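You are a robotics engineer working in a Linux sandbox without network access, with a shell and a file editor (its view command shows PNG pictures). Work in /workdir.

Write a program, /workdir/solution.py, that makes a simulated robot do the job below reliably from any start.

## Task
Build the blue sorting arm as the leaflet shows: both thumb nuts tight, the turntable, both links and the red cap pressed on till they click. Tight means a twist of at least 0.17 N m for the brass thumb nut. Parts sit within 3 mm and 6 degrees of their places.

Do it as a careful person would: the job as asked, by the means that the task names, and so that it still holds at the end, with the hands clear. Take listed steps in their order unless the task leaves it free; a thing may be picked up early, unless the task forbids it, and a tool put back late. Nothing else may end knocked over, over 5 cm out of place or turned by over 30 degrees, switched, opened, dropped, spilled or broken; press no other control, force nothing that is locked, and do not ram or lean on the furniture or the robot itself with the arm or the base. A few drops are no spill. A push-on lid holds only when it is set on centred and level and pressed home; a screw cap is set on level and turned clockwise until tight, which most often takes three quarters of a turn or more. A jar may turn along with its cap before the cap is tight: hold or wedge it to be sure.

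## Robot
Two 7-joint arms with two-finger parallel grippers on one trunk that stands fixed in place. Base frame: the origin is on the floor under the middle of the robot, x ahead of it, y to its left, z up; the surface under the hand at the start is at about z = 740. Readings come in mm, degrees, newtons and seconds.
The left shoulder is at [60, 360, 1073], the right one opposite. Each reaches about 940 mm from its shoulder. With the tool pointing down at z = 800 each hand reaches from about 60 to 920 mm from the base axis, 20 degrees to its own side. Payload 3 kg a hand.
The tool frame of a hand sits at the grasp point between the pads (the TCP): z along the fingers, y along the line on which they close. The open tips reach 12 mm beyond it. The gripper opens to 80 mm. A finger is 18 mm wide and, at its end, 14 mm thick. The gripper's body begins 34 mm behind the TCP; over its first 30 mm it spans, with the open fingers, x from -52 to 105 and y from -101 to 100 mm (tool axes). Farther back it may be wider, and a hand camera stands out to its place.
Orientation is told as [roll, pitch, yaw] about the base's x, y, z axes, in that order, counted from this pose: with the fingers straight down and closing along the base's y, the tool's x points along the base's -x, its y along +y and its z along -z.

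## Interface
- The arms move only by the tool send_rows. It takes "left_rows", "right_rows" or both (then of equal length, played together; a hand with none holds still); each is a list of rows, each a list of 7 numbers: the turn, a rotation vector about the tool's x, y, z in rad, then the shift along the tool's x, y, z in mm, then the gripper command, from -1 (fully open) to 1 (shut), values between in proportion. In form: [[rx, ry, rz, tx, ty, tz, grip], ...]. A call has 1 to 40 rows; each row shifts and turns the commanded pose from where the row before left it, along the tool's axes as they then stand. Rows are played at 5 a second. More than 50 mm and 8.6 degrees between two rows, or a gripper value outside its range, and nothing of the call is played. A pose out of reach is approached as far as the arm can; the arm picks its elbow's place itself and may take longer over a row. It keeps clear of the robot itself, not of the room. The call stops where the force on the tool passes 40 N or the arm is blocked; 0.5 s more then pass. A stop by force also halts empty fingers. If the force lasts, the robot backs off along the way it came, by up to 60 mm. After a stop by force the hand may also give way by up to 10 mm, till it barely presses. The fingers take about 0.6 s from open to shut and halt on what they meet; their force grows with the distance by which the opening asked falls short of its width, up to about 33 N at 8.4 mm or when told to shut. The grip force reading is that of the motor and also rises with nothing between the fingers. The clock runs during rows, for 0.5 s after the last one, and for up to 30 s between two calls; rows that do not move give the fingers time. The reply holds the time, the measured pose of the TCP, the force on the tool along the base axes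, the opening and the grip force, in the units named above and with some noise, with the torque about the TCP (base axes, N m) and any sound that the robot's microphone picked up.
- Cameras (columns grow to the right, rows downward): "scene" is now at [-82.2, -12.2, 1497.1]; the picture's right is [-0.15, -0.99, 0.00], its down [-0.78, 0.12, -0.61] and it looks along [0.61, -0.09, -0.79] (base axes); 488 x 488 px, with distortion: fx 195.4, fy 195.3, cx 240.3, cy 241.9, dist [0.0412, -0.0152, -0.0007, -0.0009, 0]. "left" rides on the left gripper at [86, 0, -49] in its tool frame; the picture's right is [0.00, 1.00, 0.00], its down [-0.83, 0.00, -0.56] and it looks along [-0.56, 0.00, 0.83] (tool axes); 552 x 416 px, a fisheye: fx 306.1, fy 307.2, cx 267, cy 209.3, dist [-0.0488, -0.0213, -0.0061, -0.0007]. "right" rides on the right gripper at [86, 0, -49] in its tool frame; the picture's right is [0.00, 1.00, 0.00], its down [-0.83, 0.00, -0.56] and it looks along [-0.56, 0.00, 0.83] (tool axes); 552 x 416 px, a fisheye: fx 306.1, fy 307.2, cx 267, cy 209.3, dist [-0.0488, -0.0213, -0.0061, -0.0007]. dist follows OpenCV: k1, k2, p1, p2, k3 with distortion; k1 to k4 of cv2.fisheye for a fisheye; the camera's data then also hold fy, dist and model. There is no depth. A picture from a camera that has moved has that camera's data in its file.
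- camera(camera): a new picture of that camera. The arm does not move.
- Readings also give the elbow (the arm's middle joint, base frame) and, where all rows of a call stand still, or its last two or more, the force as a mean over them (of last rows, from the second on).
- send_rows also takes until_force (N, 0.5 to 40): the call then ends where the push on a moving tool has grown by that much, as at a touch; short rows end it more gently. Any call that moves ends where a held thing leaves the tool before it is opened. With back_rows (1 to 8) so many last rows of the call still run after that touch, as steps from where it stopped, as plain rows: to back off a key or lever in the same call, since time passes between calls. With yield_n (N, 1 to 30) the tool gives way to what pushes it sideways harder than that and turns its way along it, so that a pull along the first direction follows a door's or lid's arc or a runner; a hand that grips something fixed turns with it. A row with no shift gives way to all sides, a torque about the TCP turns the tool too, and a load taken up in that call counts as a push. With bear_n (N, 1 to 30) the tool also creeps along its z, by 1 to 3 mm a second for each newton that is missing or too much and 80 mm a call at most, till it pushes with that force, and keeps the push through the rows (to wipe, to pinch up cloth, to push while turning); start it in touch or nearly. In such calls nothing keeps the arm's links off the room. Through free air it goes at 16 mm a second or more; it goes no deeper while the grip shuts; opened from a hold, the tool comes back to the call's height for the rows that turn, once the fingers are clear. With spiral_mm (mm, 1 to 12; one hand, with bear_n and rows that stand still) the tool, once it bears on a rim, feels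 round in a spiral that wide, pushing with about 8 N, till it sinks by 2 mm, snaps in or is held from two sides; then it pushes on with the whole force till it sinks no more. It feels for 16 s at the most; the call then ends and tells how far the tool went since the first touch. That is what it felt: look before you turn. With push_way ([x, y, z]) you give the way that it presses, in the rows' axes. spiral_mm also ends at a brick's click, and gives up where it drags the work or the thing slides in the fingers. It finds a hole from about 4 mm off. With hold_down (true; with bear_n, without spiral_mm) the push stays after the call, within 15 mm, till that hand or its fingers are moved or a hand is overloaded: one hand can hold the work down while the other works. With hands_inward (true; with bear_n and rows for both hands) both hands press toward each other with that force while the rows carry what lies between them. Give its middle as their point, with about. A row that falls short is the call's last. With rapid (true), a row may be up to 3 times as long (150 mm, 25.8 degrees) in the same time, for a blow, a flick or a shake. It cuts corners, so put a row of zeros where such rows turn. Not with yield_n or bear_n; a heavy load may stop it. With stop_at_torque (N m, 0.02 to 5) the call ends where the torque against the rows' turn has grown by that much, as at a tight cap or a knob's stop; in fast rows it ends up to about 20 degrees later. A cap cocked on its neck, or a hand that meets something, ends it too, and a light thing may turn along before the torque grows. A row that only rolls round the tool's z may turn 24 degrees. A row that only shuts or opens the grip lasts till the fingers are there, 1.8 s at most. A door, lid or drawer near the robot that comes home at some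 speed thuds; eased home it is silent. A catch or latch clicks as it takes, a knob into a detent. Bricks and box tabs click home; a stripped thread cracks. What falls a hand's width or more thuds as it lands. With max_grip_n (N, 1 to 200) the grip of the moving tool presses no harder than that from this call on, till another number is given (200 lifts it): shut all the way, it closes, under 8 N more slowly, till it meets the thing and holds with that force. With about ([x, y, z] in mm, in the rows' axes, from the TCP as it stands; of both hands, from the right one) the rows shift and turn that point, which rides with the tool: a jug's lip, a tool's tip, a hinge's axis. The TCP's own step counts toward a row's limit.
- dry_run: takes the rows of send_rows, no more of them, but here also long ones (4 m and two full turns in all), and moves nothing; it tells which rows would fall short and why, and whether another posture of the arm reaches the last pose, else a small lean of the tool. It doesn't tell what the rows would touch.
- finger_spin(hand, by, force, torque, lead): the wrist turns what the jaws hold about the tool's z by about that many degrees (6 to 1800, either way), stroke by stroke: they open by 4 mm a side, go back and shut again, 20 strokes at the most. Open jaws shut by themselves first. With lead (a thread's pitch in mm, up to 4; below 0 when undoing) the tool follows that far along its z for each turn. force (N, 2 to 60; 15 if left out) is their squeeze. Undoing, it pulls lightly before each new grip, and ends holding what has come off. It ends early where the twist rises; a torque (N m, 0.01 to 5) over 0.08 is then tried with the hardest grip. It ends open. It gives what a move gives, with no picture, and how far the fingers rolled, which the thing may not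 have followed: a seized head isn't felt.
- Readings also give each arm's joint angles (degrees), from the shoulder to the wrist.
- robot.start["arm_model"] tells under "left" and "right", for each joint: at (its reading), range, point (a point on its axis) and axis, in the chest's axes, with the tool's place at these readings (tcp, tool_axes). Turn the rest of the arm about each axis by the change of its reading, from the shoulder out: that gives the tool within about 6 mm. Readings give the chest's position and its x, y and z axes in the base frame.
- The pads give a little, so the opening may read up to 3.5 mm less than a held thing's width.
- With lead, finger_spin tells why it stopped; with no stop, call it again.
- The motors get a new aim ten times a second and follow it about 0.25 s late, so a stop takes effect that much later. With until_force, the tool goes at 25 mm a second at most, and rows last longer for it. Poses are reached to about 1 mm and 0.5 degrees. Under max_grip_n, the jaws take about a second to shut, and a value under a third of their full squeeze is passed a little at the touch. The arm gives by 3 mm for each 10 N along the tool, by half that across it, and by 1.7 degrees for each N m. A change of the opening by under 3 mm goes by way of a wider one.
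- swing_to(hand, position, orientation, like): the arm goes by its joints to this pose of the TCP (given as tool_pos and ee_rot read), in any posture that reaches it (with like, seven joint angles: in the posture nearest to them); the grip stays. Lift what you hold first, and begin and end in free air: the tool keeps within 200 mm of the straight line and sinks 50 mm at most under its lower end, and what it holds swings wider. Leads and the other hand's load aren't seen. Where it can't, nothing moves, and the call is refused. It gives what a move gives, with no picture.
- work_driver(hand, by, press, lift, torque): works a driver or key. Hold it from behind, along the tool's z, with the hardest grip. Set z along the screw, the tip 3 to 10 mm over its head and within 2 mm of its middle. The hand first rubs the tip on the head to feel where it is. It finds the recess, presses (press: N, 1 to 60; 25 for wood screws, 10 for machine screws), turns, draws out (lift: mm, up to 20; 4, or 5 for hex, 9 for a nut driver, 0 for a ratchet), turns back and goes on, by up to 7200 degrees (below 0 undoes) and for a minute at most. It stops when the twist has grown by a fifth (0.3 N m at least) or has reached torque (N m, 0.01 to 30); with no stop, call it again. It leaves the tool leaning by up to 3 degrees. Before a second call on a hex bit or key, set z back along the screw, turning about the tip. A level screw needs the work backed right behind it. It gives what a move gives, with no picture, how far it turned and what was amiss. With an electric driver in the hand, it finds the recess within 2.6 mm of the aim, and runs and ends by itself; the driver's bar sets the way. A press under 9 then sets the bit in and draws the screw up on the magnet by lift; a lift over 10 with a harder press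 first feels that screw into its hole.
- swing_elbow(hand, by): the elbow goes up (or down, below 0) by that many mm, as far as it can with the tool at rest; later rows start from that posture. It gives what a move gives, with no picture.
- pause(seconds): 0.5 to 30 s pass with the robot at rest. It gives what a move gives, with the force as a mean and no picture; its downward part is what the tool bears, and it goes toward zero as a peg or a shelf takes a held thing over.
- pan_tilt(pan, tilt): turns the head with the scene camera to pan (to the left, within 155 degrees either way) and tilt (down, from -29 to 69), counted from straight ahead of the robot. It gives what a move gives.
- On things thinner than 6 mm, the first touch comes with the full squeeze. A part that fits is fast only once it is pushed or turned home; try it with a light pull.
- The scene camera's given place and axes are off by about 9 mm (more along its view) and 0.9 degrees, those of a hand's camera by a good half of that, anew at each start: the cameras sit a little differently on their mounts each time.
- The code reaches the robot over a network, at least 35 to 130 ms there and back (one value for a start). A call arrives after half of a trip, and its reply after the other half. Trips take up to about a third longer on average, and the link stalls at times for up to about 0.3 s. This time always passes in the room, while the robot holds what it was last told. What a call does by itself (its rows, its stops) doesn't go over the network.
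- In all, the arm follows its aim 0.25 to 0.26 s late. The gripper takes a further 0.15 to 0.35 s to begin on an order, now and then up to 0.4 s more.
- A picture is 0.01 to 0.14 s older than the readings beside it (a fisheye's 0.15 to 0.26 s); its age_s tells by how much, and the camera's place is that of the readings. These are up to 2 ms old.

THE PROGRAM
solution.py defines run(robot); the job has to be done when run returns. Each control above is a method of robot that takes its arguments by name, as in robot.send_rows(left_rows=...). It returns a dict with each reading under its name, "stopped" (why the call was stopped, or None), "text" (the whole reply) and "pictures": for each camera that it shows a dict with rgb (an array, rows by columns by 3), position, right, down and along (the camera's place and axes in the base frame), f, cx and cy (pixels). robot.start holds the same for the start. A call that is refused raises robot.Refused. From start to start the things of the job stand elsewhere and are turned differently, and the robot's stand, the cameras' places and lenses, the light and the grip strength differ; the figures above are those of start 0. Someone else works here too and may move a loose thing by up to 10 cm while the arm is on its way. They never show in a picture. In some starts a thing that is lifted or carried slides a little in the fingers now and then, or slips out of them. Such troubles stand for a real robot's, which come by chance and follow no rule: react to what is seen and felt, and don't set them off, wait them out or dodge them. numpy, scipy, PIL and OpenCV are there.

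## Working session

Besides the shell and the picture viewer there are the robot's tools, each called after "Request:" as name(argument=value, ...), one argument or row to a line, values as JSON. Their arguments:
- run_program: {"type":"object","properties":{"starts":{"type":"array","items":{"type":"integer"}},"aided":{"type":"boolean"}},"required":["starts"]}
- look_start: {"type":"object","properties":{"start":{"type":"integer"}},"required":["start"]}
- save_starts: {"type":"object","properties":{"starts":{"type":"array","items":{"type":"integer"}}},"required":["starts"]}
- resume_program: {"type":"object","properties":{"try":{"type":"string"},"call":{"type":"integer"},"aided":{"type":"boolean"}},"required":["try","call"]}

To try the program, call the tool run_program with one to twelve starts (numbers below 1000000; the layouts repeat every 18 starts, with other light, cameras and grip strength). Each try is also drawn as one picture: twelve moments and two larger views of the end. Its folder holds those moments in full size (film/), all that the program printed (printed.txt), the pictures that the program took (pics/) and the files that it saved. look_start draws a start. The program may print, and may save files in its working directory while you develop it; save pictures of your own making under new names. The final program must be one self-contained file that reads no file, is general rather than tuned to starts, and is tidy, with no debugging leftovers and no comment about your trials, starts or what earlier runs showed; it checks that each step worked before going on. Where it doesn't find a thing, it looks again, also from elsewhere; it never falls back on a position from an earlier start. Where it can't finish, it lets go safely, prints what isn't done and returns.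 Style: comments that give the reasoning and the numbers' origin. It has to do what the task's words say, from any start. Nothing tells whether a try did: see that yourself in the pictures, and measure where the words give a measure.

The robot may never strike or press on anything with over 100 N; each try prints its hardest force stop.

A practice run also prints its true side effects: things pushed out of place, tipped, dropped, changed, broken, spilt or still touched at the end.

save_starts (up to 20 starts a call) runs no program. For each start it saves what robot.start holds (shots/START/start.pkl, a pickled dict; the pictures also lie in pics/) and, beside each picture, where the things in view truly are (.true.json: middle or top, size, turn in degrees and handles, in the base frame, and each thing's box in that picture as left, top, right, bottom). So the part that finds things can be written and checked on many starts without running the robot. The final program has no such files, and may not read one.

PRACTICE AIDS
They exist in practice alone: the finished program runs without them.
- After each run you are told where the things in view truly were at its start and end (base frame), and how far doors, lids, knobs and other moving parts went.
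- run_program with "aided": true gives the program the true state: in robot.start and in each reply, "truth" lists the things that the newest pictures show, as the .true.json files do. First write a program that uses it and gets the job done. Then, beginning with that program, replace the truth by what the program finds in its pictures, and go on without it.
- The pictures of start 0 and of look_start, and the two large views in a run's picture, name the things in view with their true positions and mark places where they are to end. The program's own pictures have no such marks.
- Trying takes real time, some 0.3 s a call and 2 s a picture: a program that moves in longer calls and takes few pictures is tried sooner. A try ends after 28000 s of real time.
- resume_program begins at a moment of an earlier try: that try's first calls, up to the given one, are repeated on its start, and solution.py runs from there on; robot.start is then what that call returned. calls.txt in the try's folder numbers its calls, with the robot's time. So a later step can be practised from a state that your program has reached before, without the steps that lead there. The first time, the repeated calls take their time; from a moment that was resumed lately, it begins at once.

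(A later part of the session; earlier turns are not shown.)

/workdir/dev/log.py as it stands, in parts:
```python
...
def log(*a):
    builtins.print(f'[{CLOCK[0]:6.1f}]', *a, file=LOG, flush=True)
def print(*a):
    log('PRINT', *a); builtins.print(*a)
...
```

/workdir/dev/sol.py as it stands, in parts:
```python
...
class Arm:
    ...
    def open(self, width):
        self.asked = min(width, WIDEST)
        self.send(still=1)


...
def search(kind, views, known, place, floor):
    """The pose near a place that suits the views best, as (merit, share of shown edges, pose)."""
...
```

```bash
cd /workdir && cat dev/resume.py dev/x2.py dev/brief.py dev/fake.py dev/p1.py dev/j1.py dev/e1.py dev/data.py
```

```text
"""python3 dev/resume.py 020_start18 90 dev/x.py -> solution.py that restores the state at picture 90 and calls experiment(job)"""
import sys,pickle,base64,subprocess,numpy as np
run,i=sys.argv[1],int(sys.argv[2]); n=int(run.split('start')[1])
S=pickle.load(open(f'/workdir/runs/{run}/shots.pkl','rb')); s=S[i]
st=pickle.load(open(f'/workdir/shots/{n%18}/start.pkl','rb'))
L=lambda a: None if a is None else np.asarray(a).tolist()
cams={side:next(x for x in S[i::-1]+S if x['side']==side) for side in ('left','right')}
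state=dict(start={k:v for k,v in st.items() if k not in('pictures','text')},
  cams={k:dict(pic={a:L(b) for a,b in c['pic'].items() if a in('f','fy','cx','cy','dist','right','down','along','position')},given=L(c['given']),mount=L(c['mount'])) for k,c in cams.items()},
  poses=[L(p) for p in s['poses']],holds=[L(h) for h in s['holds']],fitted=s.get('fitted'),call=s['call'])
open('/tmp/res_tail.py','w').write(f'''
STATE={state!r}
def restore(robot):
    robot.n = STATE['call']
    now = robot.pause(seconds=0.5)
    robot.start = dict(STATE['start'], **{{k: v for k, v in now.items() if k != 'pictures'}})
    robot.start['pictures'] = {{k: dict(c['pic'], rgb=np.zeros((416, 552, 3))) for k, c in STATE['cams'].items()}}
    job = Job(robot); room = job.room
    for t, p in zip((room.base, room.board, room.racks, room.leaflet, *room.parts), STATE['poses']):
        t.pose = None if p is None else np.array(p)
    for arm, h in zip(room.arms, STATE['holds']):
        arm.camera.given, arm.camera.mount = (np.array(STATE['cams'][arm.side][k]) for k in ('given', 'mount'))
        if h is not None:
            arm.hold, arm.held_width, arm.asked = np.array(h), arm.opening, 0
            arm.part = room.parts[[i for i, p in enumerate(room.parts) if p.pose is None or apart(p.pose, room.base.pose @ p.place, p.kind.centre)[0] > 8][0]]
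    for i, p in enumerate(room.parts):
        p.fitted = STATE['fitted'][i] if STATE['fitted'] else p.pose is not None and apart(p.pose, room.base.pose @ p.place, p.kind.centre)[0] < 5
    job.eyes.active = min(room.arms, key=lambda a: norm(a.pose[:3, 3] - room.base.middle))
    return job
def _run(robot):
    experiment(restore(robot))
''')
subprocess.run(['/workdir/build.sh','dev/log.py','/tmp/res_tail.py',*sys.argv[3:]])
print('resume',run,'at call',s['call'],s['tag'])
def tell(job, arm, what):
    out = arm.robot.camera(camera=arm.side)
    log(what, 'tool', p6(arm.pose @ POINTING_DOWN), 'F', arm.force, 'Tz %.2f' % arm.torque[2], 'o', arm.opening,
        [(t['centre'], t['tilt'], t['yaw']) for t in out['truth'] if 'nut' in t['name'] and t['centre'][2] > 790])
def experiment(job):
    room = job.room; arm = room.arms[1]; arm.asked = 32.5
    tool = arm.pose @ shift(BACK * Z)
    arm.glide(tool @ shift(-4 * Z), 5, until_force=4); arm.settle(tool @ shift(-4 * Z), 1.0); arm.glide(tool, 2, until_force=4); arm.settle(tool)
    tell(job, arm, 'start')
    for k in range(4):
        out = arm.robot.finger_spin(hand=arm.side, by=1080, torque=TIGHT, lead=PITCH, force=30); arm.read(out)
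        tell(job, arm, k)
        if arm.stopped: break
    arm.aim = arm.pose; arm.open(0); arm.send(still=3); tell(job, arm, 'shut')
    for k in range(14):
        arm.send([arm.aim @ spin(Z, 3)], still=3); tell(job, arm, 'roll')
        if abs(arm.torque[2]) > 0.7: break
"""short report of a batch: python3 dev/brief.py 020"""
import sys,glob,re
for d in sorted(glob.glob(f'/workdir/runs/{sys.argv[1]}_*'),key=lambda d:int(d.split('start')[1])):
    L=open(d+'/log.txt').read().splitlines(); n=int(d.split('start')[1])
    snaps=sum('HEARD snap' in l for l in L); tq=sum('torque asked' in l for l in L)
    print(f'--- {n} (layout {n%18}) snaps {snaps} tight {tq} spirals {sum("spiral_mm" in l for l in L)} unseated {sum("seated False" in l for l in L)} lag {sum(" lag " in l for l in L)}',re.sub(' +',' ',L[-1]))
    last=None
    for l in L:
        if 'PRINT' in l or 'Error' in l or ('HEARD' in l and 'snap' not in l) or 'find [' in l:
            t=re.sub(' +',' ',l).replace('PRINT ','').replace('array','')[:150]
            if t.split(']',1)[-1]!=last: print('   ',t)
            last=t.split(']',1)[-1]
import pickle,json
from sol import *
class Fake:
    def __init__(s,n): s.start=pickle.load(open(f'/workdir/shots/{n}/start.pkl','rb'))
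BS=[(570,-95),(620,-95),(620,5),(570,5),(670,-95),(670,55),(620,5),(520,55),(620,-45),(720,-95),(670,5),(620,-145),(620,-145),(670,-95),(720,-45),(620,-45),(570,5),(670,-95)]
def tool(p,yaw=0,pitch=0): return shift(p)@spin(Z,yaw)@spin(Y,pitch)@POINTING_DOWN
def mkroom(n):
    r=Fake(n%18); arms=[Arm(r,s) for s in ('left','right')]; room=Room(arms)
    B=shift(*BS[n%18],749)
    room.base.pose=room.board.pose=room.racks.pose=B
    room.leaflet.pose=B@shift(175,0,-9)@LEAFLET_LEAN
    return room
"""plan every part of every layout from the true poses"""
from fake import *
import sys,time,glob
KIND={'large servo':SERVO,'blue bridge':BRIDGE,'round electromagnet':MAGNET,'wooden magnet head':HEAD,'blue forearm':FOREARM,'brass thumb nut':NUT,'blue turntable':TURNTABLE,'red end cap':CAP}
def truth(n):
    T={}
    for f in glob.glob(f'/workdir/shots/{n}/pics/*.true.json'):
        d=json.load(open(f))
        for t in (d['things'] if isinstance(d,dict) else d): T[(t['name'],tuple(np.round(np.array(t['centre'])/6)))]=t
    return list(T.values())
def setup(n):
    room=mkroom(n); B=room.base.pose
    for p in room.parts:
        if p.rack is not None: p.pose=B@p.rack
    done=set()
    for t in truth(n):
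        k=KIND.get(t['name'])
        if not k: continue
        ps=[p for p in room.parts if p.kind is k and id(p) not in done]
        if not ps or (k is NUT and any(id(p) in done and p.kind is k and norm(p.middle-t['centre'])<8 for p in room.parts)): continue
        p=ps[0]; done.add(id(p))
        if k is FOREARM and t['tilt']==0: continue
        yaw=t['yaw'] if 'yaw' in t else t['turn']
        if k is FOREARM: pose=spin(Z,yaw+90)@k.rests[0]
        else:
            pose=spin(Z,yaw+90)
            if t['tilt']>80: pose=pose@spin(X,t['tilt'])
            elif t['tilt']:
                l=apply(inv(B),t['centre'])-BOARD.middle; out=np.array([np.sign(l[0]),0,0]) if abs(l[0])-165>abs(l[1])-340 else np.array([0,np.sign(l[1]),0])
                pose=spin(np.cross(Z,out),t['tilt'])@pose
        p.pose=shift(t['centre']-apply(pose,k.shape.middle))@pose
        if t['tilt'] in (0,180) or t['tilt']>80 or k is FOREARM: p.pose=shift(0,0,room.floor(p.middle)-p.bottom)@p.pose
        p.pose=k.rolled(p.pose)
    return room
if __name__=='__main__':
  for n in map(int,sys.argv[1:]):
    room=setup(n); pl=Planner(room); print('layout',n,[p.name for p in room.lost()])
    for p in room.parts:
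        for hop in range(3):
            t0=time.time(); plan=pl.next_carry(p)
            if not plan: print('  ',p.name,'NO PLAN',round(time.time()-t0,1)); break
            arm,tool_,pose,w,berth=plan; g=inv(pose)@tool_
            arm.part,arm.hold,arm.held_width=p,inv(g),w-.5; h=pl.held(arm,[berth]); arm.part=None
            print(f'   {p.name:17s}{arm.side:5s} w{w:.0f} tcp',np.round(g[:3,3],1),'tilt %d->%d'%(angle(tool_[:3,2],-Z),angle((h[1]@g)[:3,2],-Z)),'' if berth.final else f'STOPOVER {np.round(h[1][:3,3])} steep {p.kind.steepness(h[1]):.0f}',f't={time.time()-t0:.1f}')
            if berth.final: break
            p.pose=p.kind.levelled(h[1]); p.pose=shift(0,0,749-p.bottom)@p.pose
        p.pose=room.goal(p); p.fitted=True
from data import *
from scipy.optimize import least_squares
D=[]
for n in (23,28,34,25):
    J=pickle.load(open(f'/workdir/runs/021_start{n}/joints.pkl','rb')); r=mkroom(n); 
    for a,b in zip(J,J[1:]):
        if a[0]==b[0]: D.append((r.arms[a[0]=='right'].chain,a[2],b[2],n,a[0]))
def jac(ch,q):
    axes,points,tool=ch.place(q[None]); return np.c_[np.cross(axes[0],tool[0,:3,3]-points[0])/1000,axes[0]].T,tool[0]
rows=[]
for ch,a,b,n,s in D:
    m=(a+b)/2; Jm,_=jac(ch,m); v=np.linalg.svd(Jm)[2][-1]; v*=np.sign(v[2]-v[0])
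    rows.append((np.degrees(m),np.degrees(b-a),v,n,s))
for m,d,v,n,s in rows[:]:
    if n in (23,34) and s=='right': print(n,m.round().astype(int),d.round().astype(int),v.round(2),'null step %.1f'%(v@d))
# ---- experiment: joint evolution during the survey
JL = []
def play2(self, poses, **options):
    start = self.aim
    for i in range(0, len(poses), 2):
        part = poses[i:i + 2]
        if i and all(apart(p, self.aim)[0] < 1e-3 and apart(p, self.aim)[1] < 1e-2 for p in part): continue
        _play(self, part, **options)
        JL.append((self.side, self.pose, self.joints, self.aim))
        if self.stopped: break
    mine = self.chain.solve(self.pose[None])[0][0]
    log(self.side, len(poses), p6(self.pose @ POINTING_DOWN).round(), np.degrees(self.joints).round(), 'mine', np.degrees(mine).round(), self.stopped)
    pickle.dump(JL, open('joints.pkl', 'wb'))
Arm.play = play2
def park(self, arm):
    place = np.array([380, math.copysign(420, arm.chain.shoulder[1]), 1080])
    if not arm.near(pointing(place), 30, 10) and not self.room.travel(arm, pointing(place)): raise Trouble('park')
Eyes.park = park
def picture(self, arm):
    if self.room.base.pose is None: return _picture(self, arm)
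    return View(np.full((416, 552, 3), 100, np.uint8), arm.camera, arm.pose, [])
_picture = Eyes.picture; Eyes.picture = picture
def _run(robot):
    job = Job(robot); eyes, room = job.eyes, job.room
    for arm in room.arms[::-1]:
        side = np.sign(arm.chain.shoulder[1])
        for place in ((560, 200 * side), (500, 0)):
            if room.base.pose is None:
                views = eyes.overviews(arm, [place]); room.base.pose = seek_base(views) if views else None
    eyes.follow_base(); room.leaflet.pose = seek_leaflet(views, room.board.pose)
    for arm in room.arms[::-1]:
        eyes.sweep(arm); own = []
        while len(own) < 4 and (view := eyes.look(arm, room.base.marks + Z, 200, own, room.base, 60)): own.append(view)
        log('posture', arm.side, np.degrees(arm.joints).round())
        if abs(arm.joints[2]) > 1:
            out = robot.swing_to(hand=arm.side, position=(arm.pose[:3, 3] + 60 * Z).tolist(), orientation=p6(arm.pose @ POINTING_DOWN)[3:].tolist(), like=np.degrees(arm.chain.solve(arm.pose[None])[0][0]).tolist())
            arm.read(out); arm.aim = arm.pose; log('swung', np.degrees(arm.joints).round(), out['text'][:300])
    eyes.park(room.arms[0])
"""offline access to logged views"""
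import pickle,glob,time
from fake import *
def save(name,rgb,k=1):
    if k!=1: rgb=cv2.resize(rgb,None,fx=k,fy=k,interpolation=cv2.INTER_CUBIC)
    cv2.imwrite(name,np.ascontiguousarray(np.clip(rgb,0,255).astype(np.uint8)[:,:,::-1]))
def load(run,only=None):
    d=glob.glob(f'/workdir/runs/{run}')[0]; S=pickle.load(open(d+'/shots.pkl','rb'))
    fs=[f for f in sorted(glob.glob(d+'/pics/*.png'),key=lambda f:int(f.split('/')[-1].split('_')[0])) if '/000_' not in f and 'scene' not in f]
    cams={}; V=[]
    for i,(s,f) in enumerate(zip(S,fs)):
        assert s['side'] in f.split('/')[-1]
        if only is not None and i not in only: V.append(None); continue
        rgb=cv2.imread(f)[:,:,::-1].copy()
        if s['side'] not in cams:
            c=cams[s['side']]=Camera(dict(s['pic'],rgb=rgb),s['tool']); c.given=s['given']; c.mount=s['mount']
        hands=[Thing(hand_shape(round(o),side==s['side']),p) for side,(o,p) in zip(('left','right'),s['arms'])]
        v=View(rgb,cams[s['side']],s['tool'],hands); v.rgb=rgb; v.tag=s['tag']; v.side=s['side']; v.truth=s['truth']; v.number=i; v.poses=s['poses']; v.shot=s
        V.append(v)
    return V
def truths(V):
    T={}
    for v in V:
        for t in v.truth or []:
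            if not any(n==t['name'] and norm(np.array(c)-t['centre'])<5 for n,c in T): T[(t['name'],tuple(t['centre']))]=t
    return list(T.values())
def draw(v,things,centre=None,half=None,k=2,others=(),gamma=.8,text=''):
    if centre is None: A=np.array([[k,0,0],[0,k,0.]]); size=(int(552*k),int(416*k))
    else:
        c=v.project(np.array(centre,float)); A=np.array([[k,0,k*(half-c[0])],[0,k,k*(half-c[1])]]); size=(int(2*half*k),)*2
    im=cv2.warpAffine(v.rgb,A,size,flags=cv2.INTER_CUBIC); im=(255*(im/255.)**gamma).astype(np.uint8)
    for t in things:
        if t.pose is None: continue
        px=v.trace(t,[o for o in [*things,*others] if o is not t and o.pose is not None])[1]
        for p in px@A[:,:2].T+A[:,2]: cv2.circle(im,(int(round(p[0])),int(round(p[1]))),1,(255,255,0),-1)
    cv2.putText(im,f'{v.number} {text}',(3,14),0,.5,(255,0,0),1)
    return im
def grid(ims,out,cols=4):
    H=max(i.shape[0] for i in ims);W=max(i.shape[1] for i in ims)
    ims=[np.pad(i,((0,H-i.shape[0]),(0,W-i.shape[1]),(0,0))) for i in ims]
    while len(ims)%cols: ims.append(ims[0]*0)
    save(out,np.vstack([np.hstack(ims[i:i+cols]) for i in range(0,len(ims),cols)]))
RUNS=['016_start19']+[f'017_start{n}' for n in (36,38,40,41,43,46,47,48,52,53)]
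def startof(run): return int(run.split('start')[1])
def p6(T): return np.round(np.r_[T[:3,3],Rotation.from_matrix(T[:3,:3]).as_euler('xyz',degrees=True)],2)
np.set_printoptions(suppress=True,linewidth=200,precision=2)
def calibrated(run,fixed=False):
    V=load(run); B=shift(*BS[startof(run)%18],749)
    base=Thing(BASE,B.copy()); vs=[v for v in V if v.tag in('calib','first','over')]
    cams=list({id(v.camera):v.camera for v in vs}.values())
    fit([base],vs,[],(.01,.01,.01,.01,.01,.01) if fixed else (10,10,.3,.1,.1,3),(24,18,14,10,8,6,4,3,2,2,2),cameras=cams)
    return V,base,B
```

```bash
cd /workdir && cat dev/x1.py; for r in 022 023 024; do echo == $r; cut -c1-230 runs/${r}_start18/log.txt | head -40; done
```

```text
def tell(job, arm, what):
    out = arm.robot.camera(camera=arm.side)
    B = job.room.base.pose[:3, 3]
    log(what, 'tool', (arm.pose[:3, 3] - B).round(1), 'F', arm.force, 'T', arm.torque * 100, 'o', arm.opening, 'CLICK' if arm.clicked else '',
        [(t['name'][-6:], (np.array(t['centre']) - B.round()).tolist(), t['tilt'], t['yaw'], t['foot_top_z']) for t in out['truth'] if any(w in t['name'] for w in ('link', 'small', 'side')) and -70 < t['centre'][1] - B[1] < 0])
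def experiment(job):
    room = job.room; arm = room.arms[0]; part = arm.part; other = room.arms[1]
    job.eyes.measure_hold(arm)
    home = room.goal(part) @ inv(arm.hold); way = Y
    home = shift(-0.5, 0, 1.8) @ home
    arm.glide(shift(-9 * way) @ home, 5); arm.settle(shift(-9 * way) @ home); tell(job, arm, 'entry')
    arm.glide(shift(2 * way) @ home, 2, until_force=3); tell(job, arm, 'glide')
    for f in (8, 13):
        if arm.clicked: return
        arm.bear(way, f); tell(job, arm, f'bear {f}')
    if arm.clicked: return
    target = room.goal(part) @ shift(0, 0, 9)
    job.eyes.look(other, apply(target, 10 * np.vstack([np.eye(3), -np.eye(3)])), 150)
    hole = target[:3, 3]
    for a in (0, 2, 4, 6, -2, -4):
        arm.glide(spin(X, a, hole) @ shift(5 * way) @ home, 2); tell(job, arm, f'rock {a}')
        if arm.clicked: return
    for d in (-1, -2, -3):
        arm.glide(shift(0, 5, d) @ home, 2); tell(job, arm, f'down {d}')
        if arm.clicked: return
== 022
[1198.9]   hold v0 0.88 change [-1.2  0.2  0.1  0.2 -1.8  0. ] err [ 0.2  0.8 -0.8] tilt 2/90 yaw -0/90
[1201.0] entry tool [ -0.7 -59.6 147.3] F [ 0.3 -0.  -0. ] o 5.5  [(' plate', [0.0, -31.0, 86.0], 0, -90.0, [805.0, 863.0]), (' servo', [0.0, -34.0, 89.0], 90, 0.0, [823.0, 852.0]), ('d link', [-1.0, -59.0, 130.0], 91, 0.0, [836.0
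[1202.7] -5 tool [ -0.4 -54.4 148.3] F [ 0.1 -0.2 -0.3] o 5.5  [(' plate', [0.0, -31.0, 86.0], 1, -90.0, [805.0, 863.0]), (' servo', [0.0, -33.0, 90.0], 88, 0.0, [823.0, 853.0]), ('d link', [0.0, -54.0, 131.0], 91, 0.0, [837.0, 92
[1204.2] -2 tool [ -1.3 -52.3 147.8] F [-0.1 -0.1 -0.2] o 5.5  [(' plate', [0.0, -31.0, 86.0], 2, -90.0, [805.0, 863.0]), (' servo', [-1.0, -33.0, 90.0], 88, -1.0, [822.0, 853.0]), ('d link', [-1.0, -51.0, 131.0], 91, 0.0, [837.0,
[1205.5] 0 tool [ -0.4 -51.2 147.5] F [-0.5 -0.2 -0. ] o 5.5  [(' plate', [0.0, -31.0, 86.0], 2, -90.0, [805.0, 863.0]), (' servo', [0.0, -33.0, 90.0], 88, 0.0, [822.0, 853.0]), ('d link', [0.0, -50.0, 131.0], 90, 0.0, [837.0, 921
[1207.0] 2 tool [ -1.  -49.1 148. ] F [-0.3 -1.1  0.9] o 5.5  [(' plate', [0.0, -30.0, 86.0], 3, -90.0, [805.0, 863.0]), (' servo', [-1.0, -32.0, 90.0], 87, 0.0, [822.0, 853.0]), ('d link', [-1.0, -49.0, 131.0], 90, 0.0, [837.0, 9
[1208.5]       #579 {} [ 568.  -141.3  896.4] F [ 1.7 -2.3  0.7] o 5.5  HEARD snap 
[1208.5] 4 tool [ -1.6 -46.7 148.3] F [ 1.1 -3.2  0.1] o 5.5 CLICK [(' plate', [-1.0, -29.0, 86.0], 4, -90.0, [805.0, 864.0]), (' servo', [-1.0, -31.0, 90.0], 87, 0.0, [822.0, 854.0]), ('d link', [-2.0, -47.0, 131.0], 90, 0.0, [83
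[1208.5] end, cpu 1 pictures 1
== 023
[1198.9]   hold v0 0.96 change [-1.3  0.2 -0.7  0.2 -0.9 -0.2] err [ 0.5  0.5 -0. ] tilt 2/90 yaw -0/90
[1201.0] entry tool [ -1.2 -59.4 148.1] F [-0.   0.2  0. ] T [2. 2. 3.] o 5.4  [(' plate', [0.0, -31.0, 86.0], 0, -90.0, [805.0, 863.0]), (' servo', [0.0, -34.0, 89.0], 90, 0.0, [823.0, 852.0]), ('d link', [-1.0, -59.0, 131.0], 91
[1203.3] glide tool [ -1.3 -49.1 148.2] F [ 0.2 -1.1  0.3] T [-3. -2. -1.] o 5.4  [(' plate', [0.0, -29.0, 86.0], 4, -90.0, [805.0, 863.0]), (' servo', [0.0, -32.0, 90.0], 86, 0.0, [822.0, 854.0]), ('d link', [-1.0, -48.0, 131.0],
[1204.8]       #573 {'bear_n': 8} [ 568.6 -140.1  896.8] F [-0.7 -5.   0.5] o 5.9  HEARD snap 
[1204.8] bear 8 tool [ -1.  -45.5 148.7] F [-0.4 -3.6  1.2] T [-33.   4.  -1.] o 5.9 CLICK [(' plate', [0.0, -28.0, 86.0], 5, -90.0, [805.0, 864.0]), (' servo', [0.0, -31.0, 90.0], 86, 0.0, [822.0, 854.0]), ('d link', [-1.0, -45.0
[1204.8] end, cpu 1 pictures 1
== 024
[1198.9]   hold v0 0.96 change [-1.3  0.2 -0.7  0.2 -0.9 -0.2] err [ 0.5  0.5 -0. ] tilt 2/90 yaw -0/90
[1201.0] entry tool [ -1.8 -59.9 149. ] F [-0.1  0.1  0. ] T [2. 2. 3.] o 5.4  [(' plate', [0.0, -31.0, 86.0], 0, -90.0, [805.0, 863.0]), (' servo', [0.0, -34.0, 89.0], 90, 0.0, [823.0, 852.0]), ('d link', [-1.0, -59.0, 132.0], 91
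[1203.3] glide tool [ -2.  -48.  149.3] F [ 0.4 -1.5 -0.5] T [-6. -4. -1.] o 5.4  [(' plate', [0.0, -29.0, 86.0], 5, -90.0, [805.0, 864.0]), (' servo', [-1.0, -31.0, 90.0], 85, 0.0, [822.0, 855.0]), ('d link', [-2.0, -47.0, 132.0]
[1204.8]       #573 {'bear_n': 8} [ 567.9 -139.2  898.4] F [-0.8 -4.7  0.2] o 5.9   
[1204.8] bear 8 tool [ -1.7 -44.6 150.3] F [-0.3 -3.7 -0.3] T [-25.   4.  -3.] o 5.9  [(' plate', [0.0, -28.0, 87.0], 7, -90.0, [806.0, 864.0]), (' servo', [-1.0, -29.0, 91.0], 83, 0.0, [822.0, 856.0]), ('d link', [-1.0, -44.0, 13
[1206.3]       #575 {'bear_n': 13} [ 567.  -135.5  899.3] F [ 1.4 -9.7 -0.1] o 5.8   
[1206.3] bear 13 tool [ -2.6 -40.9 151.2] F [ 0.7 -7.8  0.4] T [-52.  -2.  -1.] o 5.8  [(' plate', [-1.0, -27.0, 87.0], 9, -90.0, [806.0, 864.0]), (' servo', [-1.0, -28.0, 91.0], 81, 0.0, [822.0, 857.0]), ('d link', [-2.0, -41.0, 
[1208.2]       #577 {} [ 568.5 -138.4  897.3] F [-0.3 -7.7  0.9] o 5.9  HEARD snap 
[1208.2] rock 0 tool [ -1.1 -43.8 149.2] F [-1.8 -6.8  1.2] T [-48.  10.   4.] o 5.9 CLICK [(' plate', [0.0, -28.0, 87.0], 6, -90.0, [805.0, 864.0]), (' servo', [0.0, -30.0, 90.0], 85, 0.0, [822.0, 855.0]), ('d link', [-1.0, -44.0
[1208.2] end, cpu 1 pictures 1
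```

```bash
cd /workdir && for d in runs/019_start19 runs/020_start{18,21,22,27,32}; do echo "#### $d $(tail -1 $d/log.txt)"; awk '/== right link/{f=1} /== electro/{f=0} f' $d/log.txt | grep -v -e measure -e 'hold v' -e taken | sed 's/  */ /g' | cut -c1-150 | head -32; done
```

```text
#### runs/019_start19 [1395.3] end, cpu 93 pictures 115
[1031.3] == right link
[1038.7] take left w 6.0 tcp [ 0. 0. 60.] tilt 0 yaw -0
[1066.9] seat at [ 618.8 -145.5 836.3 -0. -0.6 0.4] tilt 1
[1072.4] #499 {'until_force': 3} [ 618.8 -145.6 897.8] F [ 0.3 -0.4 0.5] o 5.7 stopped in row 7 (left hand): touch 
[1073.8] #500 {'bear_n': 8} [ 618.1 -139.9 898.4] F [-0.3 -3.3 1.2] o 5.7 HEARD snap 
[1073.8] seated True click [ 0.8 5.1 1.1 -0.5 0.1 -0.3]
[1089.1] verify v84 True 0.83 [ 0.9 -0.7 -0.2 1.1 -0.6 -0.1] err [ 0.3 -0.5 0.2] tilt 1/91 yaw 0/90 base [619. -94.3 0.4]
[1089.1] == left link
[1104.9] take left w 6.0 tcp [ 0. 0. 60.] tilt 0 yaw 0
[1128.1] seat at [619.3 -43.8 836. -0.5 -0.7 1.4] tilt 0
[1137.2] #538 {'until_force': 3} [617.2 -43.5 897.4] F [-0.5 -0.3 0.4] o 5.4 stopped in row 8 (left hand): touch 
[1138.6] #539 {'bear_n': 8} [617.9 -48.7 897.7] F [0.9 5.2 0.8] o 5.4 HEARD snap 
[1138.6] seated True click [-0.7 -4.5 1.7 0.8 0.1 -0.1]
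[1154.4] verify v90 True 0.90 [ 0.7 1. 0.2 -0.7 -1.2 -0.4] err [-0.3 0.5 -0.2] tilt 1/91 yaw 0/-89 base [618.6 -94.2 0.5]
#### runs/020_start18 [1665.8] end, cpu 151 pictures 135
[1162.5] == right link
[1170.2] take left w 6.0 tcp [-0. 0. 60.] tilt 1 yaw -0
[1197.7] seat at [ 570.4 -144.5 835.7 0.9 -1.1 0.1] tilt 1
[1203.4] #569 {'bear_n': 8} [ 568.2 -139.1 897.5] F [ 0.5 -6.3 0.7] o 5.9 
[1204.8] #570 {'bear_n': 13} [ 567.9 -136.1 898.4] F [ 0.6 -9.9 1.2] o 5.8 
[1204.8] seated True [-0.5 8.7 2.6 -1. -0.1 -0.4]
[1211.4] seat at [ 570.5 -144.8 835.7 0.9 -1. 0.3] tilt 2
[1221.9] #583 {'bear_n': 8} [ 567.5 -139.5 897.3] F [-0.2 -4. 1.3] o 5.6 
[1223.3] #584 {'bear_n': 13} [ 567.3 -135.6 898.2] F [-0.6 -8.3 2. ] o 6.0 
[1223.3] seated True [-0.9 9.1 2.2 -1.3 -0.2 0.1]
[1230.0] seat at [ 570.4 -144.8 835.5 1.3 -0.8 0.6] tilt 1
[1238.1] #595 {'bear_n': 8} [ 568.4 -139.7 897.6] F [ 0.9 -3.2 0.9] o 5.6 
[1239.5] #596 {'bear_n': 13} [ 567.4 -135.9 898.4] F [-0.1 -9.1 0.6] o 5.8 
[1239.5] seated True [-0.5 9.5 2.5 -1.1 -0.3 -0.3]
[1244.9] PRINT right link: it does not go in
[1249.0] seat at [643.9 40.8 748. -0. -0. 0.3] tilt 1
[1253.9] #605 {'until_force': 3} [642.5 40.9 828.1] F [0.5 0.1 1.4] o 5.6 stopped in row 5 (left hand): touch 
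[1255.3] #606 {'bear_n': 6} [643. 40.9 823.8] F [ 2.9 -0.1 1.6] o 5.6 
[1257.4] #607 {'until_force': 3} [643.1 41. 812. ] F [ 3.8 -1. -1. ] o 5.6 stopped in row 7 (left hand): touch 
[1258.8] #608 {'bear_n': 6} [643.4 41.2 809.4] F [ 3. -1.7 2.7] o 5.6 
[1260.2] #609 {'bear_n': 8} [643.2 41.1 808.4] F [2.9 0. 7.5] o 5.6 
[1261.5] #610 {'bear_n': 13} [643.3 41. 808.3] F [ 1.1 0.3 13.1] o 5.6 
[1261.5] seated True [ 1.2 0.5 -0.1 -0. -0.3 0.1]
[1280.3] take left w 6.0 tcp [ 0. 0. 60.] tilt 0 yaw 0
[1302.5] seat at [ 570.5 -144.5 835.7 1. -0.7 0.9] tilt 1
[1313.1] #642 {'bear_n': 8} [ 570. -140.1 897.1] F [-0.5 -3.9 2. ] o 5.7 
[1314.5] #643 {'bear_n': 13} [ 569.6 -136.4 897.8] F [-0.7 -8.4 2.3] o 6.0 
[1314.5] seated True [ 1.1 8.6 1.9 -0.8 -0.3 -0.5]
[1321.0] seat at [ 570.4 -144.6 836. 0.4 -0.7 0.8] tilt 2
[1328.0] #653 {'bear_n': 8} [ 567.2 -138.7 897.4] F [ 0.2 -4.4 -1.5] o 5.8 HEARD snap 
[1328.0] seated True click [-0.9 5.9 1.1 -0.8 -0.2 -0.1]
[1338.1] lag left 20 [10. 0.6] [-17. -43. -7. 154. -6. 68. -21.]
#### runs/020_start21 [1370.8] end, cpu 143 pictures 114
[1011.8] == right link
[1021.4] take left w 6.0 tcp [-0. 0. 60.] tilt 1 yaw -0
[1044.3] seat at [570.7 -45.4 835.7 -1.5 -0.6 1.6] tilt 2
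[1048.7] #437 {'until_force': 3} [569.9 -43.3 895.9] F [ 0.7 -0.1 -0.5] o 5.6 stopped in row 7 (left hand): touch 
[1050.2] #438 {'bear_n': 8} [569.2 -37.2 896.2] F [ 1.1 -4.6 1.6] o 5.6 HEARD snap 
[1050.2] seated True click [-0.7 5.4 1.4 -1.3 -0.2 -0.2]
[1062.4] verify v84 False 0.84 [ 1.6 -1. 0.6 1.9 -1. 0.6] err [-0.1 0.1 0.1] tilt 2/92 yaw 0/91 base [568.4 5.4 -0.2]
[1062.4] PRINT right link: it does not sit in its place
[1067.7] take right w 6.0 tcp [-0. 0. 66.] tilt 2 yaw 1
[1092.6] seat at [570.3 -45.8 835.7 -1. -0.4 1.5] tilt 2
[1094.7] #470 {'until_force': 4} [569. -59.7 900.6] F [ 0.2 -1.5 -1. ] o 5.4 stopped in row 6 (right hand): touch 
[1096.0] #471 {'until_force': 3} [569.2 -59.2 900.8] F [ 0.7 -0.6 0.2] o 5.4 stopped in row 3 (right hand): touch 
[1097.4] #472 {'bear_n': 6} [569.6 -56.8 901.1] F [-0.3 -3.6 -0.9] o 5.8 
[1098.7] #473 {'until_force': 3} [570.6 -56.7 901.6] F [-0.3 -2.9 -0.4] o 5.8 stopped in row 3 (right hand): touch 
[1100.2] #474 {'bear_n': 6} [570.6 -56.4 901.4] F [ 0.5 -5.2 0.6] o 5.9 
[1115.2] #475 {'bear_n': 6, 'spiral_mm': 3} [563.4 -49.2 902.6] F [ 0. -2.9 0.3] o 5.8 stopped in row 4 (right hand): it sank and bears again, or is h
[1116.4] #476 {'until_force': 3} [563.6 -48.7 902.8] F [ 0.8 -2.6 0.2] o 5.8 stopped in row 3 (right hand): touch 
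[1117.9] #477 {'bear_n': 6} [563.6 -47.5 903.2] F [-0.1 -5. 2. ] o 5.8 
[1131.6] #478 {'bear_n': 6, 'spiral_mm': 3} [567.8 -43.2 907. ] F [ 3.3 -6. 2. ] o 6.5 
[1133.0] #479 {'bear_n': 8} [567.3 -41.7 906.5] F [ 2.5 -6.6 1.4] o 6.6 
[1134.5] #480 {'bear_n': 13} [566.7 -37.4 906.5] F [ 2. -7.7 2.2] o 7.4 
[1134.5] seated True [-1.7 7.2 5.2 0.2 -0.3 -1.3]
[1141.3] seat at [570.1 -46.2 835.6 -0.6 -0.3 1.3] tilt 1
[1143.3] #487 {'until_force': 4} [569.9 -59.5 900.2] F [ 0.1 -1.2 -0.9] o 5.7 stopped in row 6 (right hand): touch 
[1144.8] #488 {'until_force': 3} [570.1 -58.9 900.7] F [ 0.8 -0.9 -0.7] o 5.7 stopped in row 4 (right hand): touch 
[1146.2] #489 {'bear_n': 6} [570.5 -56.8 901.2] F [-0.4 -5.6 0.7] o 5.7 
[1147.5] #490 {'until_force': 3} [570.6 -56.2 901.4] F [ 0.4 -3. 0. ] o 5.8 stopped in row 3 (right hand): touch 
[1149.0] #491 {'bear_n': 6} [570.7 -56. 901.1] F [-0.4 -5.4 1.1] o 5.5 
[1165.9] #492 {'bear_n': 6, 'spiral_mm': 3} [563.7 -52.8 904. ] F [-0.1 -5.4 -0.1] o 6.3 
[1167.3] #493 {'until_force': 3} [564.4 -51.5 904.8] F [-0.2 -4.5 0.3] o 6.3 stopped in row 4 (right hand): touch 
[1168.8] #494 {'bear_n': 6} [564.4 -51.8 904.3] F [-0.5 -5.7 1.7] o 6.3 
[1179.9] #495 {'bear_n': 6, 'spiral_mm': 3} [567. -46. 908.5] F [-0.7 -3.3 0.1] o 5.8 stopped in row 4 (right hand): it sank and bears again, or is he
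#### runs/020_start22 [2235.4] end, cpu 159 pictures 141
[1164.7] == right link
[1174.7] take right w 6.0 tcp [ 0. 0. 60.] tilt 0 yaw 0
[1191.7] seat at [ 669.9 -145.6 836.3 0.4 0.4 -0.7] tilt 1
[1199.7] #565 {'until_force': 3} [ 671.8 -146.4 897.3] F [-0.1 -1. 1. ] o 5.6 stopped in row 7 (right hand): touch 
[1201.1] #566 {'bear_n': 8} [ 672.4 -140.5 897.4] F [-1.2 -4.6 0.9] o 5.6 HEARD snap 
[1201.1] seated True click [ 0.3 4.4 0.3 -0.9 0.5 -0. ]
[1211.8] verify v102 False 0.83 [ 0.6 -1.2 0.7 0.8 2. 0.6] err [-0.3 -0. -0.1] tilt 2/91 yaw 0/90 base [668.7 -94.7 -0.1]
[1211.8] PRINT right link: it does not sit in its place
[1216.7] take right w 6.0 tcp [-0. -0. 64.] tilt 2 yaw -0
[1236.1] seat at [ 669.4 -144.1 836.1 0.4 0.1 -0.8] tilt 0
[1237.9] #595 {'until_force': 4} [ 669. -162.5 901. ] F [ 0.2 -1.9 0.9] o 5.5 stopped in row 5 (right hand): touch 
[1239.3] #596 {'until_force': 3} [ 669. -161.3 901.2] F [ 0.8 -2.8 1.6] o 5.5 stopped in row 4 (right hand): touch 
[1240.8] #597 {'bear_n': 6} [ 669.1 -159.6 901.8] F [ 1.3 -5.1 2.7] o 5.5 
[1242.1] #598 {'until_force': 3} [ 669.4 -159.7 902. ] F [-0.4 -4.3 1. ] o 5.5 stopped in row 3 (right hand): touch 
[1243.5] #599 {'bear_n': 6} [ 669.5 -159.3 901.9] F [ 0.1 -5.2 2.6] o 5.5 
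[1248.2] #600 {'bear_n': 6, 'spiral_mm': 3} [ 669.6 -151.3 902.8] F [ 0.5 -2.5 -0.6] o 5.5 stopped in row 4 (right hand): it sank and bears again, or 
[1249.3] #601 {'until_force': 3} [ 669.3 -151.4 902.7] F [ 0.1 -1.7 -1.5] o 5.5 stopped in row 3 (right hand): touch 
[1250.8] #602 {'bear_n': 6} [ 669.6 -149.9 902.9] F [-0.6 -4.5 1.1] o 5.5 
[1252.2] #603 {'until_force': 3} [ 669.7 -148.2 903.7] F [ 0.1 -4.3 -0.7] o 6.1 stopped in row 4 (right hand): touch 
[1253.7] #604 {'bear_n': 6} [ 669.7 -148.9 903.3] F [ 0.7 -5.6 0.2] o 6.1 
[1270.6] #605 {'bear_n': 6, 'spiral_mm': 3} [ 663.6 -146.4 909.5] F [ 3.2 -5.1 -1.4] o 5.8 
[1272.0] #606 {'bear_n': 8} [ 663.8 -144.7 910.4] F [ 2.1 -7. 1.3] o 5.9 
[1273.4] #607 {'bear_n': 13} [ 663.9 -140.9 911.2] F [ 2.7 -8.7 3.1] o 6.8 
[1273.4] seated True [-4.4 2.4 10.3 -1. -0.7 0.1]
[1280.0] seat at [ 669.5 -143.9 836. 0.8 -0.1 -1. ] tilt 1
[1281.9] #614 {'until_force': 4} [ 669.4 -161.6 901.6] F [ 1.4 -1.5 0.2] o 5.4 stopped in row 6 (right hand): touch 
[1283.2] #615 {'until_force': 3} [ 669.6 -161.2 901.8] F [-0.8 -2.9 0. ] o 5.4 stopped in row 3 (right hand): touch 
[1284.6] #616 {'bear_n': 6} [ 669.9 -159.2 902.3] F [-1.1 -4.8 2.3] o 5.4 
[1285.8] #617 {'until_force': 3} [ 669.9 -159.4 902.2] F [-0.8 -3.4 1.8] o 5.4 stopped in row 3 (right hand): touch 
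[1287.2] #618 {'bear_n': 6} [ 670.2 -158.7 902.2] F [ 0.1 -6. 3.3] o 5.4 
[1296.4] #619 {'bear_n': 6, 'spiral_mm': 3} [ 668.7 -149.7 907.4] F [-0.7 -1.7 -0.1] o 5.4 stopped in row 4 (right hand): it sank and bears again, or 
[1297.6] #620 {'until_force': 3} [ 668.7 -149.4 907.3] F [-0.6 -2.3 -0.8] o 5.4 stopped in row 3 (right hand): touch 
#### runs/020_start27 [1350.9] end, cpu 128 pictures 117
[1021.5] == right link
[1034.5] take right w 6.0 tcp [ 1.9 -0. 64.6] tilt 14 yaw -1
[1054.2] seat at [ 719.6 -145.6 836. 0.2 1.7 -1.4] tilt 13
[1064.4] #451 {'bear_n': 8} [ 723.4 -139.8 902. ] F [-1.2 -6. 2.5] o 5.7 HEARD snap 
[1064.4] seated True click [-0.3 4.9 1.7 -1. 0. 0. ]
[1075.0] verify v86 True 0.87 [ 0.4 -1. -0.3 1.4 1.2 -0.5] err [-0.4 0.5 -0.1] tilt 2/92 yaw -1/89 base [719.6 -95. -0.3]
[1075.0] == left link
[1088.1] take left w 6.0 tcp [-0. 0. 60.] tilt 1 yaw 0
[1111.3] seat at [721. -44.1 836.2 0. -0.2 0.1] tilt 1
[1116.7] #483 {'until_force': 3} [721. -47.4 897.3] F [0.3 1.8 1.2] o 5.4 HEARD snap 
[1116.7] seated True click [-0.3 -2.9 0.7 0.1 -0. 0.3]
[1126.4] verify v92 True 0.80 [ 0.3 1.3 0.4 -1.1 -0.1 1.1] err [-0.3 0.4 -0.2] tilt 1/91 yaw 1/-90 base [719.2 -95.2 -0.3]
#### runs/020_start32 [1594.1] end, cpu 142 pictures 136
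[1086.8] == right link
[1102.9] take left w 6.0 tcp [ 0. 0. 60.] tilt 15 yaw 0
[1130.8] seat at [719.9 -95.9 837. -0.6 1.5 0.2] tilt 14
[1139.9] #496 {'bear_n': 8} [720.2 -88.3 897.7] F [ 0.7 -5.4 -0.1] o 5.7 HEARD snap 
[1139.9] seated True click [-0.7 6.4 1.2 -1. -0.1 0.2]
[1156.9] verify v91 True 0.75 [ 1.2 -0.6 2.1 1.5 1.6 0.2] err [0.6 0.6 2.3] tilt 2/92 yaw -0/91 base [718.7 -45. -0.3]
[1156.9] == left link
[1164.0] take left w 6.0 tcp [ 0. 0. 60.] tilt 2 yaw 0
[1178.5] take left w 6.0 tcp [-0. -0. 60.] tilt 0 yaw -0
[1202.4] seat at [719. 5.6 836.2 0.3 -0.2 1.8] tilt 1
[1207.8] #538 {'until_force': 3} [719.5 2. 897.6] F [-0.2 1. -0.2] o 5.9 HEARD snap 
[1207.8] seated True click [ 0.1 -2.5 0.8 0.4 0.1 -0. ]
[1217.8] verify v100 True 0.84 [-0.4 1. 0. -1. 0.5 1.4] err [-0.2 -0.2 -0.7] tilt 1/91 yaw 1/-89 base [718.8 -45.4 -0.4]
```

```bash
cd /workdir && sed 's/  */ /g' runs/020_start33/log.txt | cut -c1-200 | sed -n 1,60p; grep -n -i -e 'left the tool' runs/0*/log.txt | cut -c1-160; sed -n 95,125p runs/020_start33/calls.txt | cut -c1-160
```

```text
[ 56.0] base [619.8 -45.1 748.3 -0. -0.1 -0.1] leaflet [173.3 -24.1 -9. -0. 30. 3. ]
[ 56.0] large servo [475.5 66.8 747.1 -2. 0.1 76.1]
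[ 56.0] left thumb nut [ 446.6 -107.5 747.5 0.8 -1.6 -60. ]
[ 56.0] right thumb nut [417.3 0. 746.1 -50.1 9.7 107. ]
[ 56.0] turntable [ 430.6 -185.8 748.3 -0. 0. 117.1]
[ 56.0] bridge [ 419.6 -372.4 747.8 -7.8 9.2 140.4]
[ 56.0] electromagnet [455. -5. 748.2 -0.3 -0. 10. ]
[ 56.0] wooden head [ 504.9 -404.7 739. 1.9 0.6 -172.5]
[ 56.0] forearm [ 599.7 -280.6 757.1 0.3 -0.6 0.6]
[ 56.0] red cap [ 543.7 -228.1 747.9 1.1 0.4 -180. ]
[ 56.0] == large servo
[ 90.5] measure v14 large servo True 0.68 [475.4 66.1 748. -0. -0. 76.1] err [-0.2 -0.2 -1.3] tilt 0/0 yaw 76/76
[ 90.5] take left w 20.0 tcp [10. -0. 32.] tilt 0 yaw -104
[ 106.2] PRINT large servo: it slipped out of the fingers
[ 106.2] find [('large servo', array([478.1, 74.4, 818.7]))]
[ 152.6] measure v20 large servo False 0.42 None 
[ 168.6] measure v22 large servo False 0.41 None 
[ 174.8] measure v24 large servo True 0.62 [ 400. -162.3 835. -157.5 -27.3 79. ] err [ 42.6 -641.9 -225.9] tilt 145/3 yaw 79/180
[ 180.9] measure v26 large servo False 0.35 None 
[ 180.9] PRINT large servo: it is not to be seen
[ 180.9] find [('large servo', array([ 394.6, -141.9, 820.1]))]
[ 210.9] measure v31 large servo False 0.35 None 
[ 219.0] measure v33 large servo False 0.34 None 
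[ 225.5] measure v35 large servo False 0.38 None 
[ 267.2] measure v41 large servo False 0.50 None 
[ 277.8] measure v43 large servo False 0.35 None 
[ 291.0] measure v45 large servo False 0.34 None 
[ 291.0] PRINT large servo: it is not to be seen
[ 291.0] find [('large servo', array([374.9, 146.5, 766.8]))]
[ 322.7] measure v50 large servo False 0.32 None 
[ 329.9] measure v52 large servo True 0.60 [ 392.7 -67. 794.3 -149.5 25.7 104.3] err [ 10. 34.2 -44.4] tilt 141/5 yaw 104/20
[ 336.8] measure v54 large servo False 0.39 None 
[ 336.8] PRINT large servo: it is not to be seen
[ 336.8] find [('large servo', array([381. , -69.8, 771.6]))]
[ 382.2] measure v59 large servo False 0.47 None 
[ 389.7] measure v61 large servo False 0.38 None 
[ 396.4] measure v63 large servo False 0.32 None 
[ 436.2] measure v69 large servo False 0.47 None 
[ 453.1] measure v71 large servo False 0.48 None 
[ 459.9] #267 {} [662.2 206. 857. ] F [-0.9 1. 0. ] o 0.1 stopped in row 6 (left hand): the held thing left the tool 
[ 459.9] lag left 9 [33.5 18.3] [-38. 56. 64. 105. -64. 66. -24.]
[ 459.9] PRINT large servo: the left hand was stopped on its way (stopped in row 6 (left hand): the held thing left the tool; the commanded pose is now the measured one)
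[ 465.4] measure v74 large servo True 0.63 [705.4 221.3 748.5 -0. -0. 159.6] err [ 0.1 -0.2 -0.8] tilt 0/0 yaw 160/159
[ 465.4] take left w 54.0 tcp [10. 0. 36.2] tilt 0 yaw 70
[ 481.4] taken o 52.8 miss [-0.6 -0. 0. 0. -0. -0. ]
[ 492.0] hold v76 0.61 change [ 0.6 -0.3 0.1 0.8 1. 0.7] err [ 0.2 0.6 -0.1] tilt 1/0 yaw -1/0
[ 492.0] seat at [619.8 -45.1 756.3 -0. -0.1 -0.1] tilt 0
[ 499.8] #291 {'until_force': 3} [630.3 -45.4 806.5] F [ 1.7 0.6 -0.5] o 52.8 stopped in row 3 (left hand): touch 
[ 501.2] #292 {'bear_n': 6} [630.4 -45.5 806.4] F [0. 1.6 4.7] o 52.8 
[ 506.0] #293 {'bear_n': 6, 'spiral_mm': 3} [629. -43.9 793.6] F [ 0.5 -0.3 1. ] o 52.8 stopped in row 4 (left hand): it sank and bears again, or is held from 
[ 506.0] seated True [ 0.3 1.1 0.7 0.3 -1.8 0.2]
[ 514.9] verify v78 True 0.70 [ 0.1 -3.1 -0.9 -2.4 -0.3 0.3] err [-0.4 -1.7 -1.8] tilt 2/0 yaw 0/0 base [619.7 -44.7 -0. ]
[ 514.9] == clamp plate
[ 520.6] measure v80 clamp plate True 0.84 [464.5 190.1 756.7 0.1 -0.3 -0.1] err [-0.5 0. 0.2] tilt 0/0 yaw -0/0
[ 520.6] take left w 36.0 tcp [ 0. 0. 14.] tilt 0 yaw -90
[ 535.8] taken o 35.5 miss [ 0.5 -0. 0.1 0. -0. 0. ]
[ 539.6] #318 {} [619.1 -44.4 849.1] F [ 0.4 -0.3 0. ] o 0.4 stopped in row 16 (left hand): the held thing left the tool 
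[ 540.8] PRINT clamp plate: it slipped out of the fingers
[ 540.8] find [('clamp plate', array([619.1, -43.7, 837.6]))]
[ 593.2] measure v86 clamp plate True 0.85 [ 584.6 -46. 756.9 -0.2 -0.6 -176.8] err [-0.4 -0. 0.4] tilt 1/0 yaw -177/3
runs/020_start33/log.txt:40:[ 459.9]       #267 {} [662.2 206.  857. ] F [-0.9  1.   0. ] o 0.1 stopped in row 6 (left hand): the held thing left the tool  
runs/020_start33/log.txt:42:[ 459.9] PRINT large servo: the left hand was stopped on its way (stopped in row 6 (left hand): the held thing left the tool; the co
runs/020_start33/log.txt:57:[ 539.6]       #318 {} [619.1 -44.4 849.1] F [ 0.4 -0.3  0. ] o 0.4 stopped in row 16 (left hand): the held thing left the tool  
95 174.9 s camera
96 177.1 s dry_run
97 178.2 s send_rows
98 178.3 s camera
99 178.5 s dry_run
100 180.9 s send_rows
101 180.9 s camera
102 183.0 s dry_run
103 185.0 s send_rows
104 185.0 s camera
105 185.2 s dry_run
106 187.6 s send_rows
107 187.7 s camera
108 187.9 s dry_run
109 190.6 s send_rows
110 190.7 s camera
111 204.5 s dry_run
112 206.6 s send_rows
113 206.7 s camera
114 206.9 s dry_run
115 210.9 s send_rows
116 210.9 s camera
117 213.0 s dry_run
118 215.0 s send_rows
119 215.1 s camera
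120 215.3 s dry_run
121 219.0 s send_rows
122 219.1 s camera
123 221.1 s dry_run
124 222.7 s send_rows
125 222.7 s camera
```

```bash
cd /workdir && python3 - <<'P'
import glob,re,collections
H=collections.defaultdict(list); V=collections.defaultdict(list)
for d in sorted(glob.glob('runs/019_*')+glob.glob('runs/020_*')):
    name=None
    for l in open(d+'/log.txt'):
        if '== ' in l: name=l.split('== ')[1].strip().replace('left ','').replace('right ','')
        m=re.search(r'hold v\d+ ([\d.]+) change \[(.*?)\]',l)
        if m:
            c=[float(x) for x in m.group(2).split()]; H[name].append(float(m.group(1)))
            if max(map(abs,c[:3]))>2.5 or max(map(abs,c[3:]))>4: print(d[-2:],name,l.strip()[:170])
        m=re.search(r'verify v\d+ (\w+) ([\d.]+)',l)
        if m: V[name].append(float(m.group(2)))
for k in H: print(k,'hold',sorted(H[k])[:4],len(H[k]),'verify',sorted(V[k])[:4])
P
```

```text
18 forearm [1568.2]   hold v125 0.35 change [ 0.5  0.1  4.7 -0.2 -0.6 -0. ] err [-0.4 -0.2  4.6] tilt 0/1 yaw -0/0
18 red cap [1634.0]   hold v132 0.55 change [-1.3 -0.1 -1.  -0.3 -4.4  0.1] err [ 0.9 -0.6 -0.5] tilt 5/1 yaw 180/-25
22 side plate [ 801.3]   hold v58 0.38 change [ 0.1  0.4 -2.6  0.7 -0.7 -0.5] err [1.4 0.2 1.1] tilt 0/1 yaw 0/0
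22 small servo [ 978.8]   hold v78 0.68 change [ 3.5  0.1  5.8  0.1 21.   2.4] err [0.7 1.8 2. ] tilt 21/111 yaw 178/90
32 side plate [ 792.3]   hold v56 0.39 change [ 0.5  0.  -3.2  1.6  1.4  0.5] err [-0.3  0.5  1.3] tilt 2/2 yaw 1/1
32 electromagnet [1282.7]   hold v107 0.80 change [ 1.9  0.1 -0.2 -0.1  7.8  0. ] err [-0.3 -0.2  1.2] tilt 8/8 yaw 90/3
35 large servo [ 129.2]   hold v17 0.43 change [-1.6 -0.   4.1  0.5 -1.6  0.3] err [ 0.3 -0.8 -0.8] tilt 2/1 yaw -1/0
large servo hold [0.42, 0.43, 0.6, 0.61] 11 verify [0.67, 0.68, 0.69, 0.7]
clamp plate hold [0.75, 0.77, 0.78, 0.8] 10 verify [0.69, 0.72, 0.78, 0.83]
thumb nut hold [0.69, 0.71, 0.72, 0.72] 16 verify [0.57, 0.77, 0.81, 0.81]
turntable hold [0.69, 0.69, 0.71, 0.72] 7 verify [0.78, 0.78, 0.8, 0.8]
side plate hold [0.38, 0.39, 0.45, 0.45] 15 verify [0.64, 0.66, 0.66, 0.67]
small servo hold [0.38, 0.43, 0.55, 0.62] 52 verify [0.74, 0.75, 0.76, 0.77]
bridge hold [0.69, 0.71, 0.77, 0.8] 6 verify [0.77, 0.8, 0.82, 0.83]
link hold [0.67, 0.67, 0.69, 0.76] 39 verify [0.75, 0.8, 0.83, 0.83]
electromagnet hold [0.68, 0.76, 0.78, 0.79] 11 verify [0.74, 0.75, 0.78, 0.83]
wooden head hold [0.94, 0.95, 0.95, 0.95] 4 verify [0.83, 0.83, 0.87, 0.89]
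forearm hold [0.35, 0.75, 0.76, 0.76] 4 verify [0.71, 0.73, 0.76, 0.76]
red cap hold [0.52, 0.55, 0.64, 0.68] 4 verify [0.79, 0.87, 0.93, 0.93]
```

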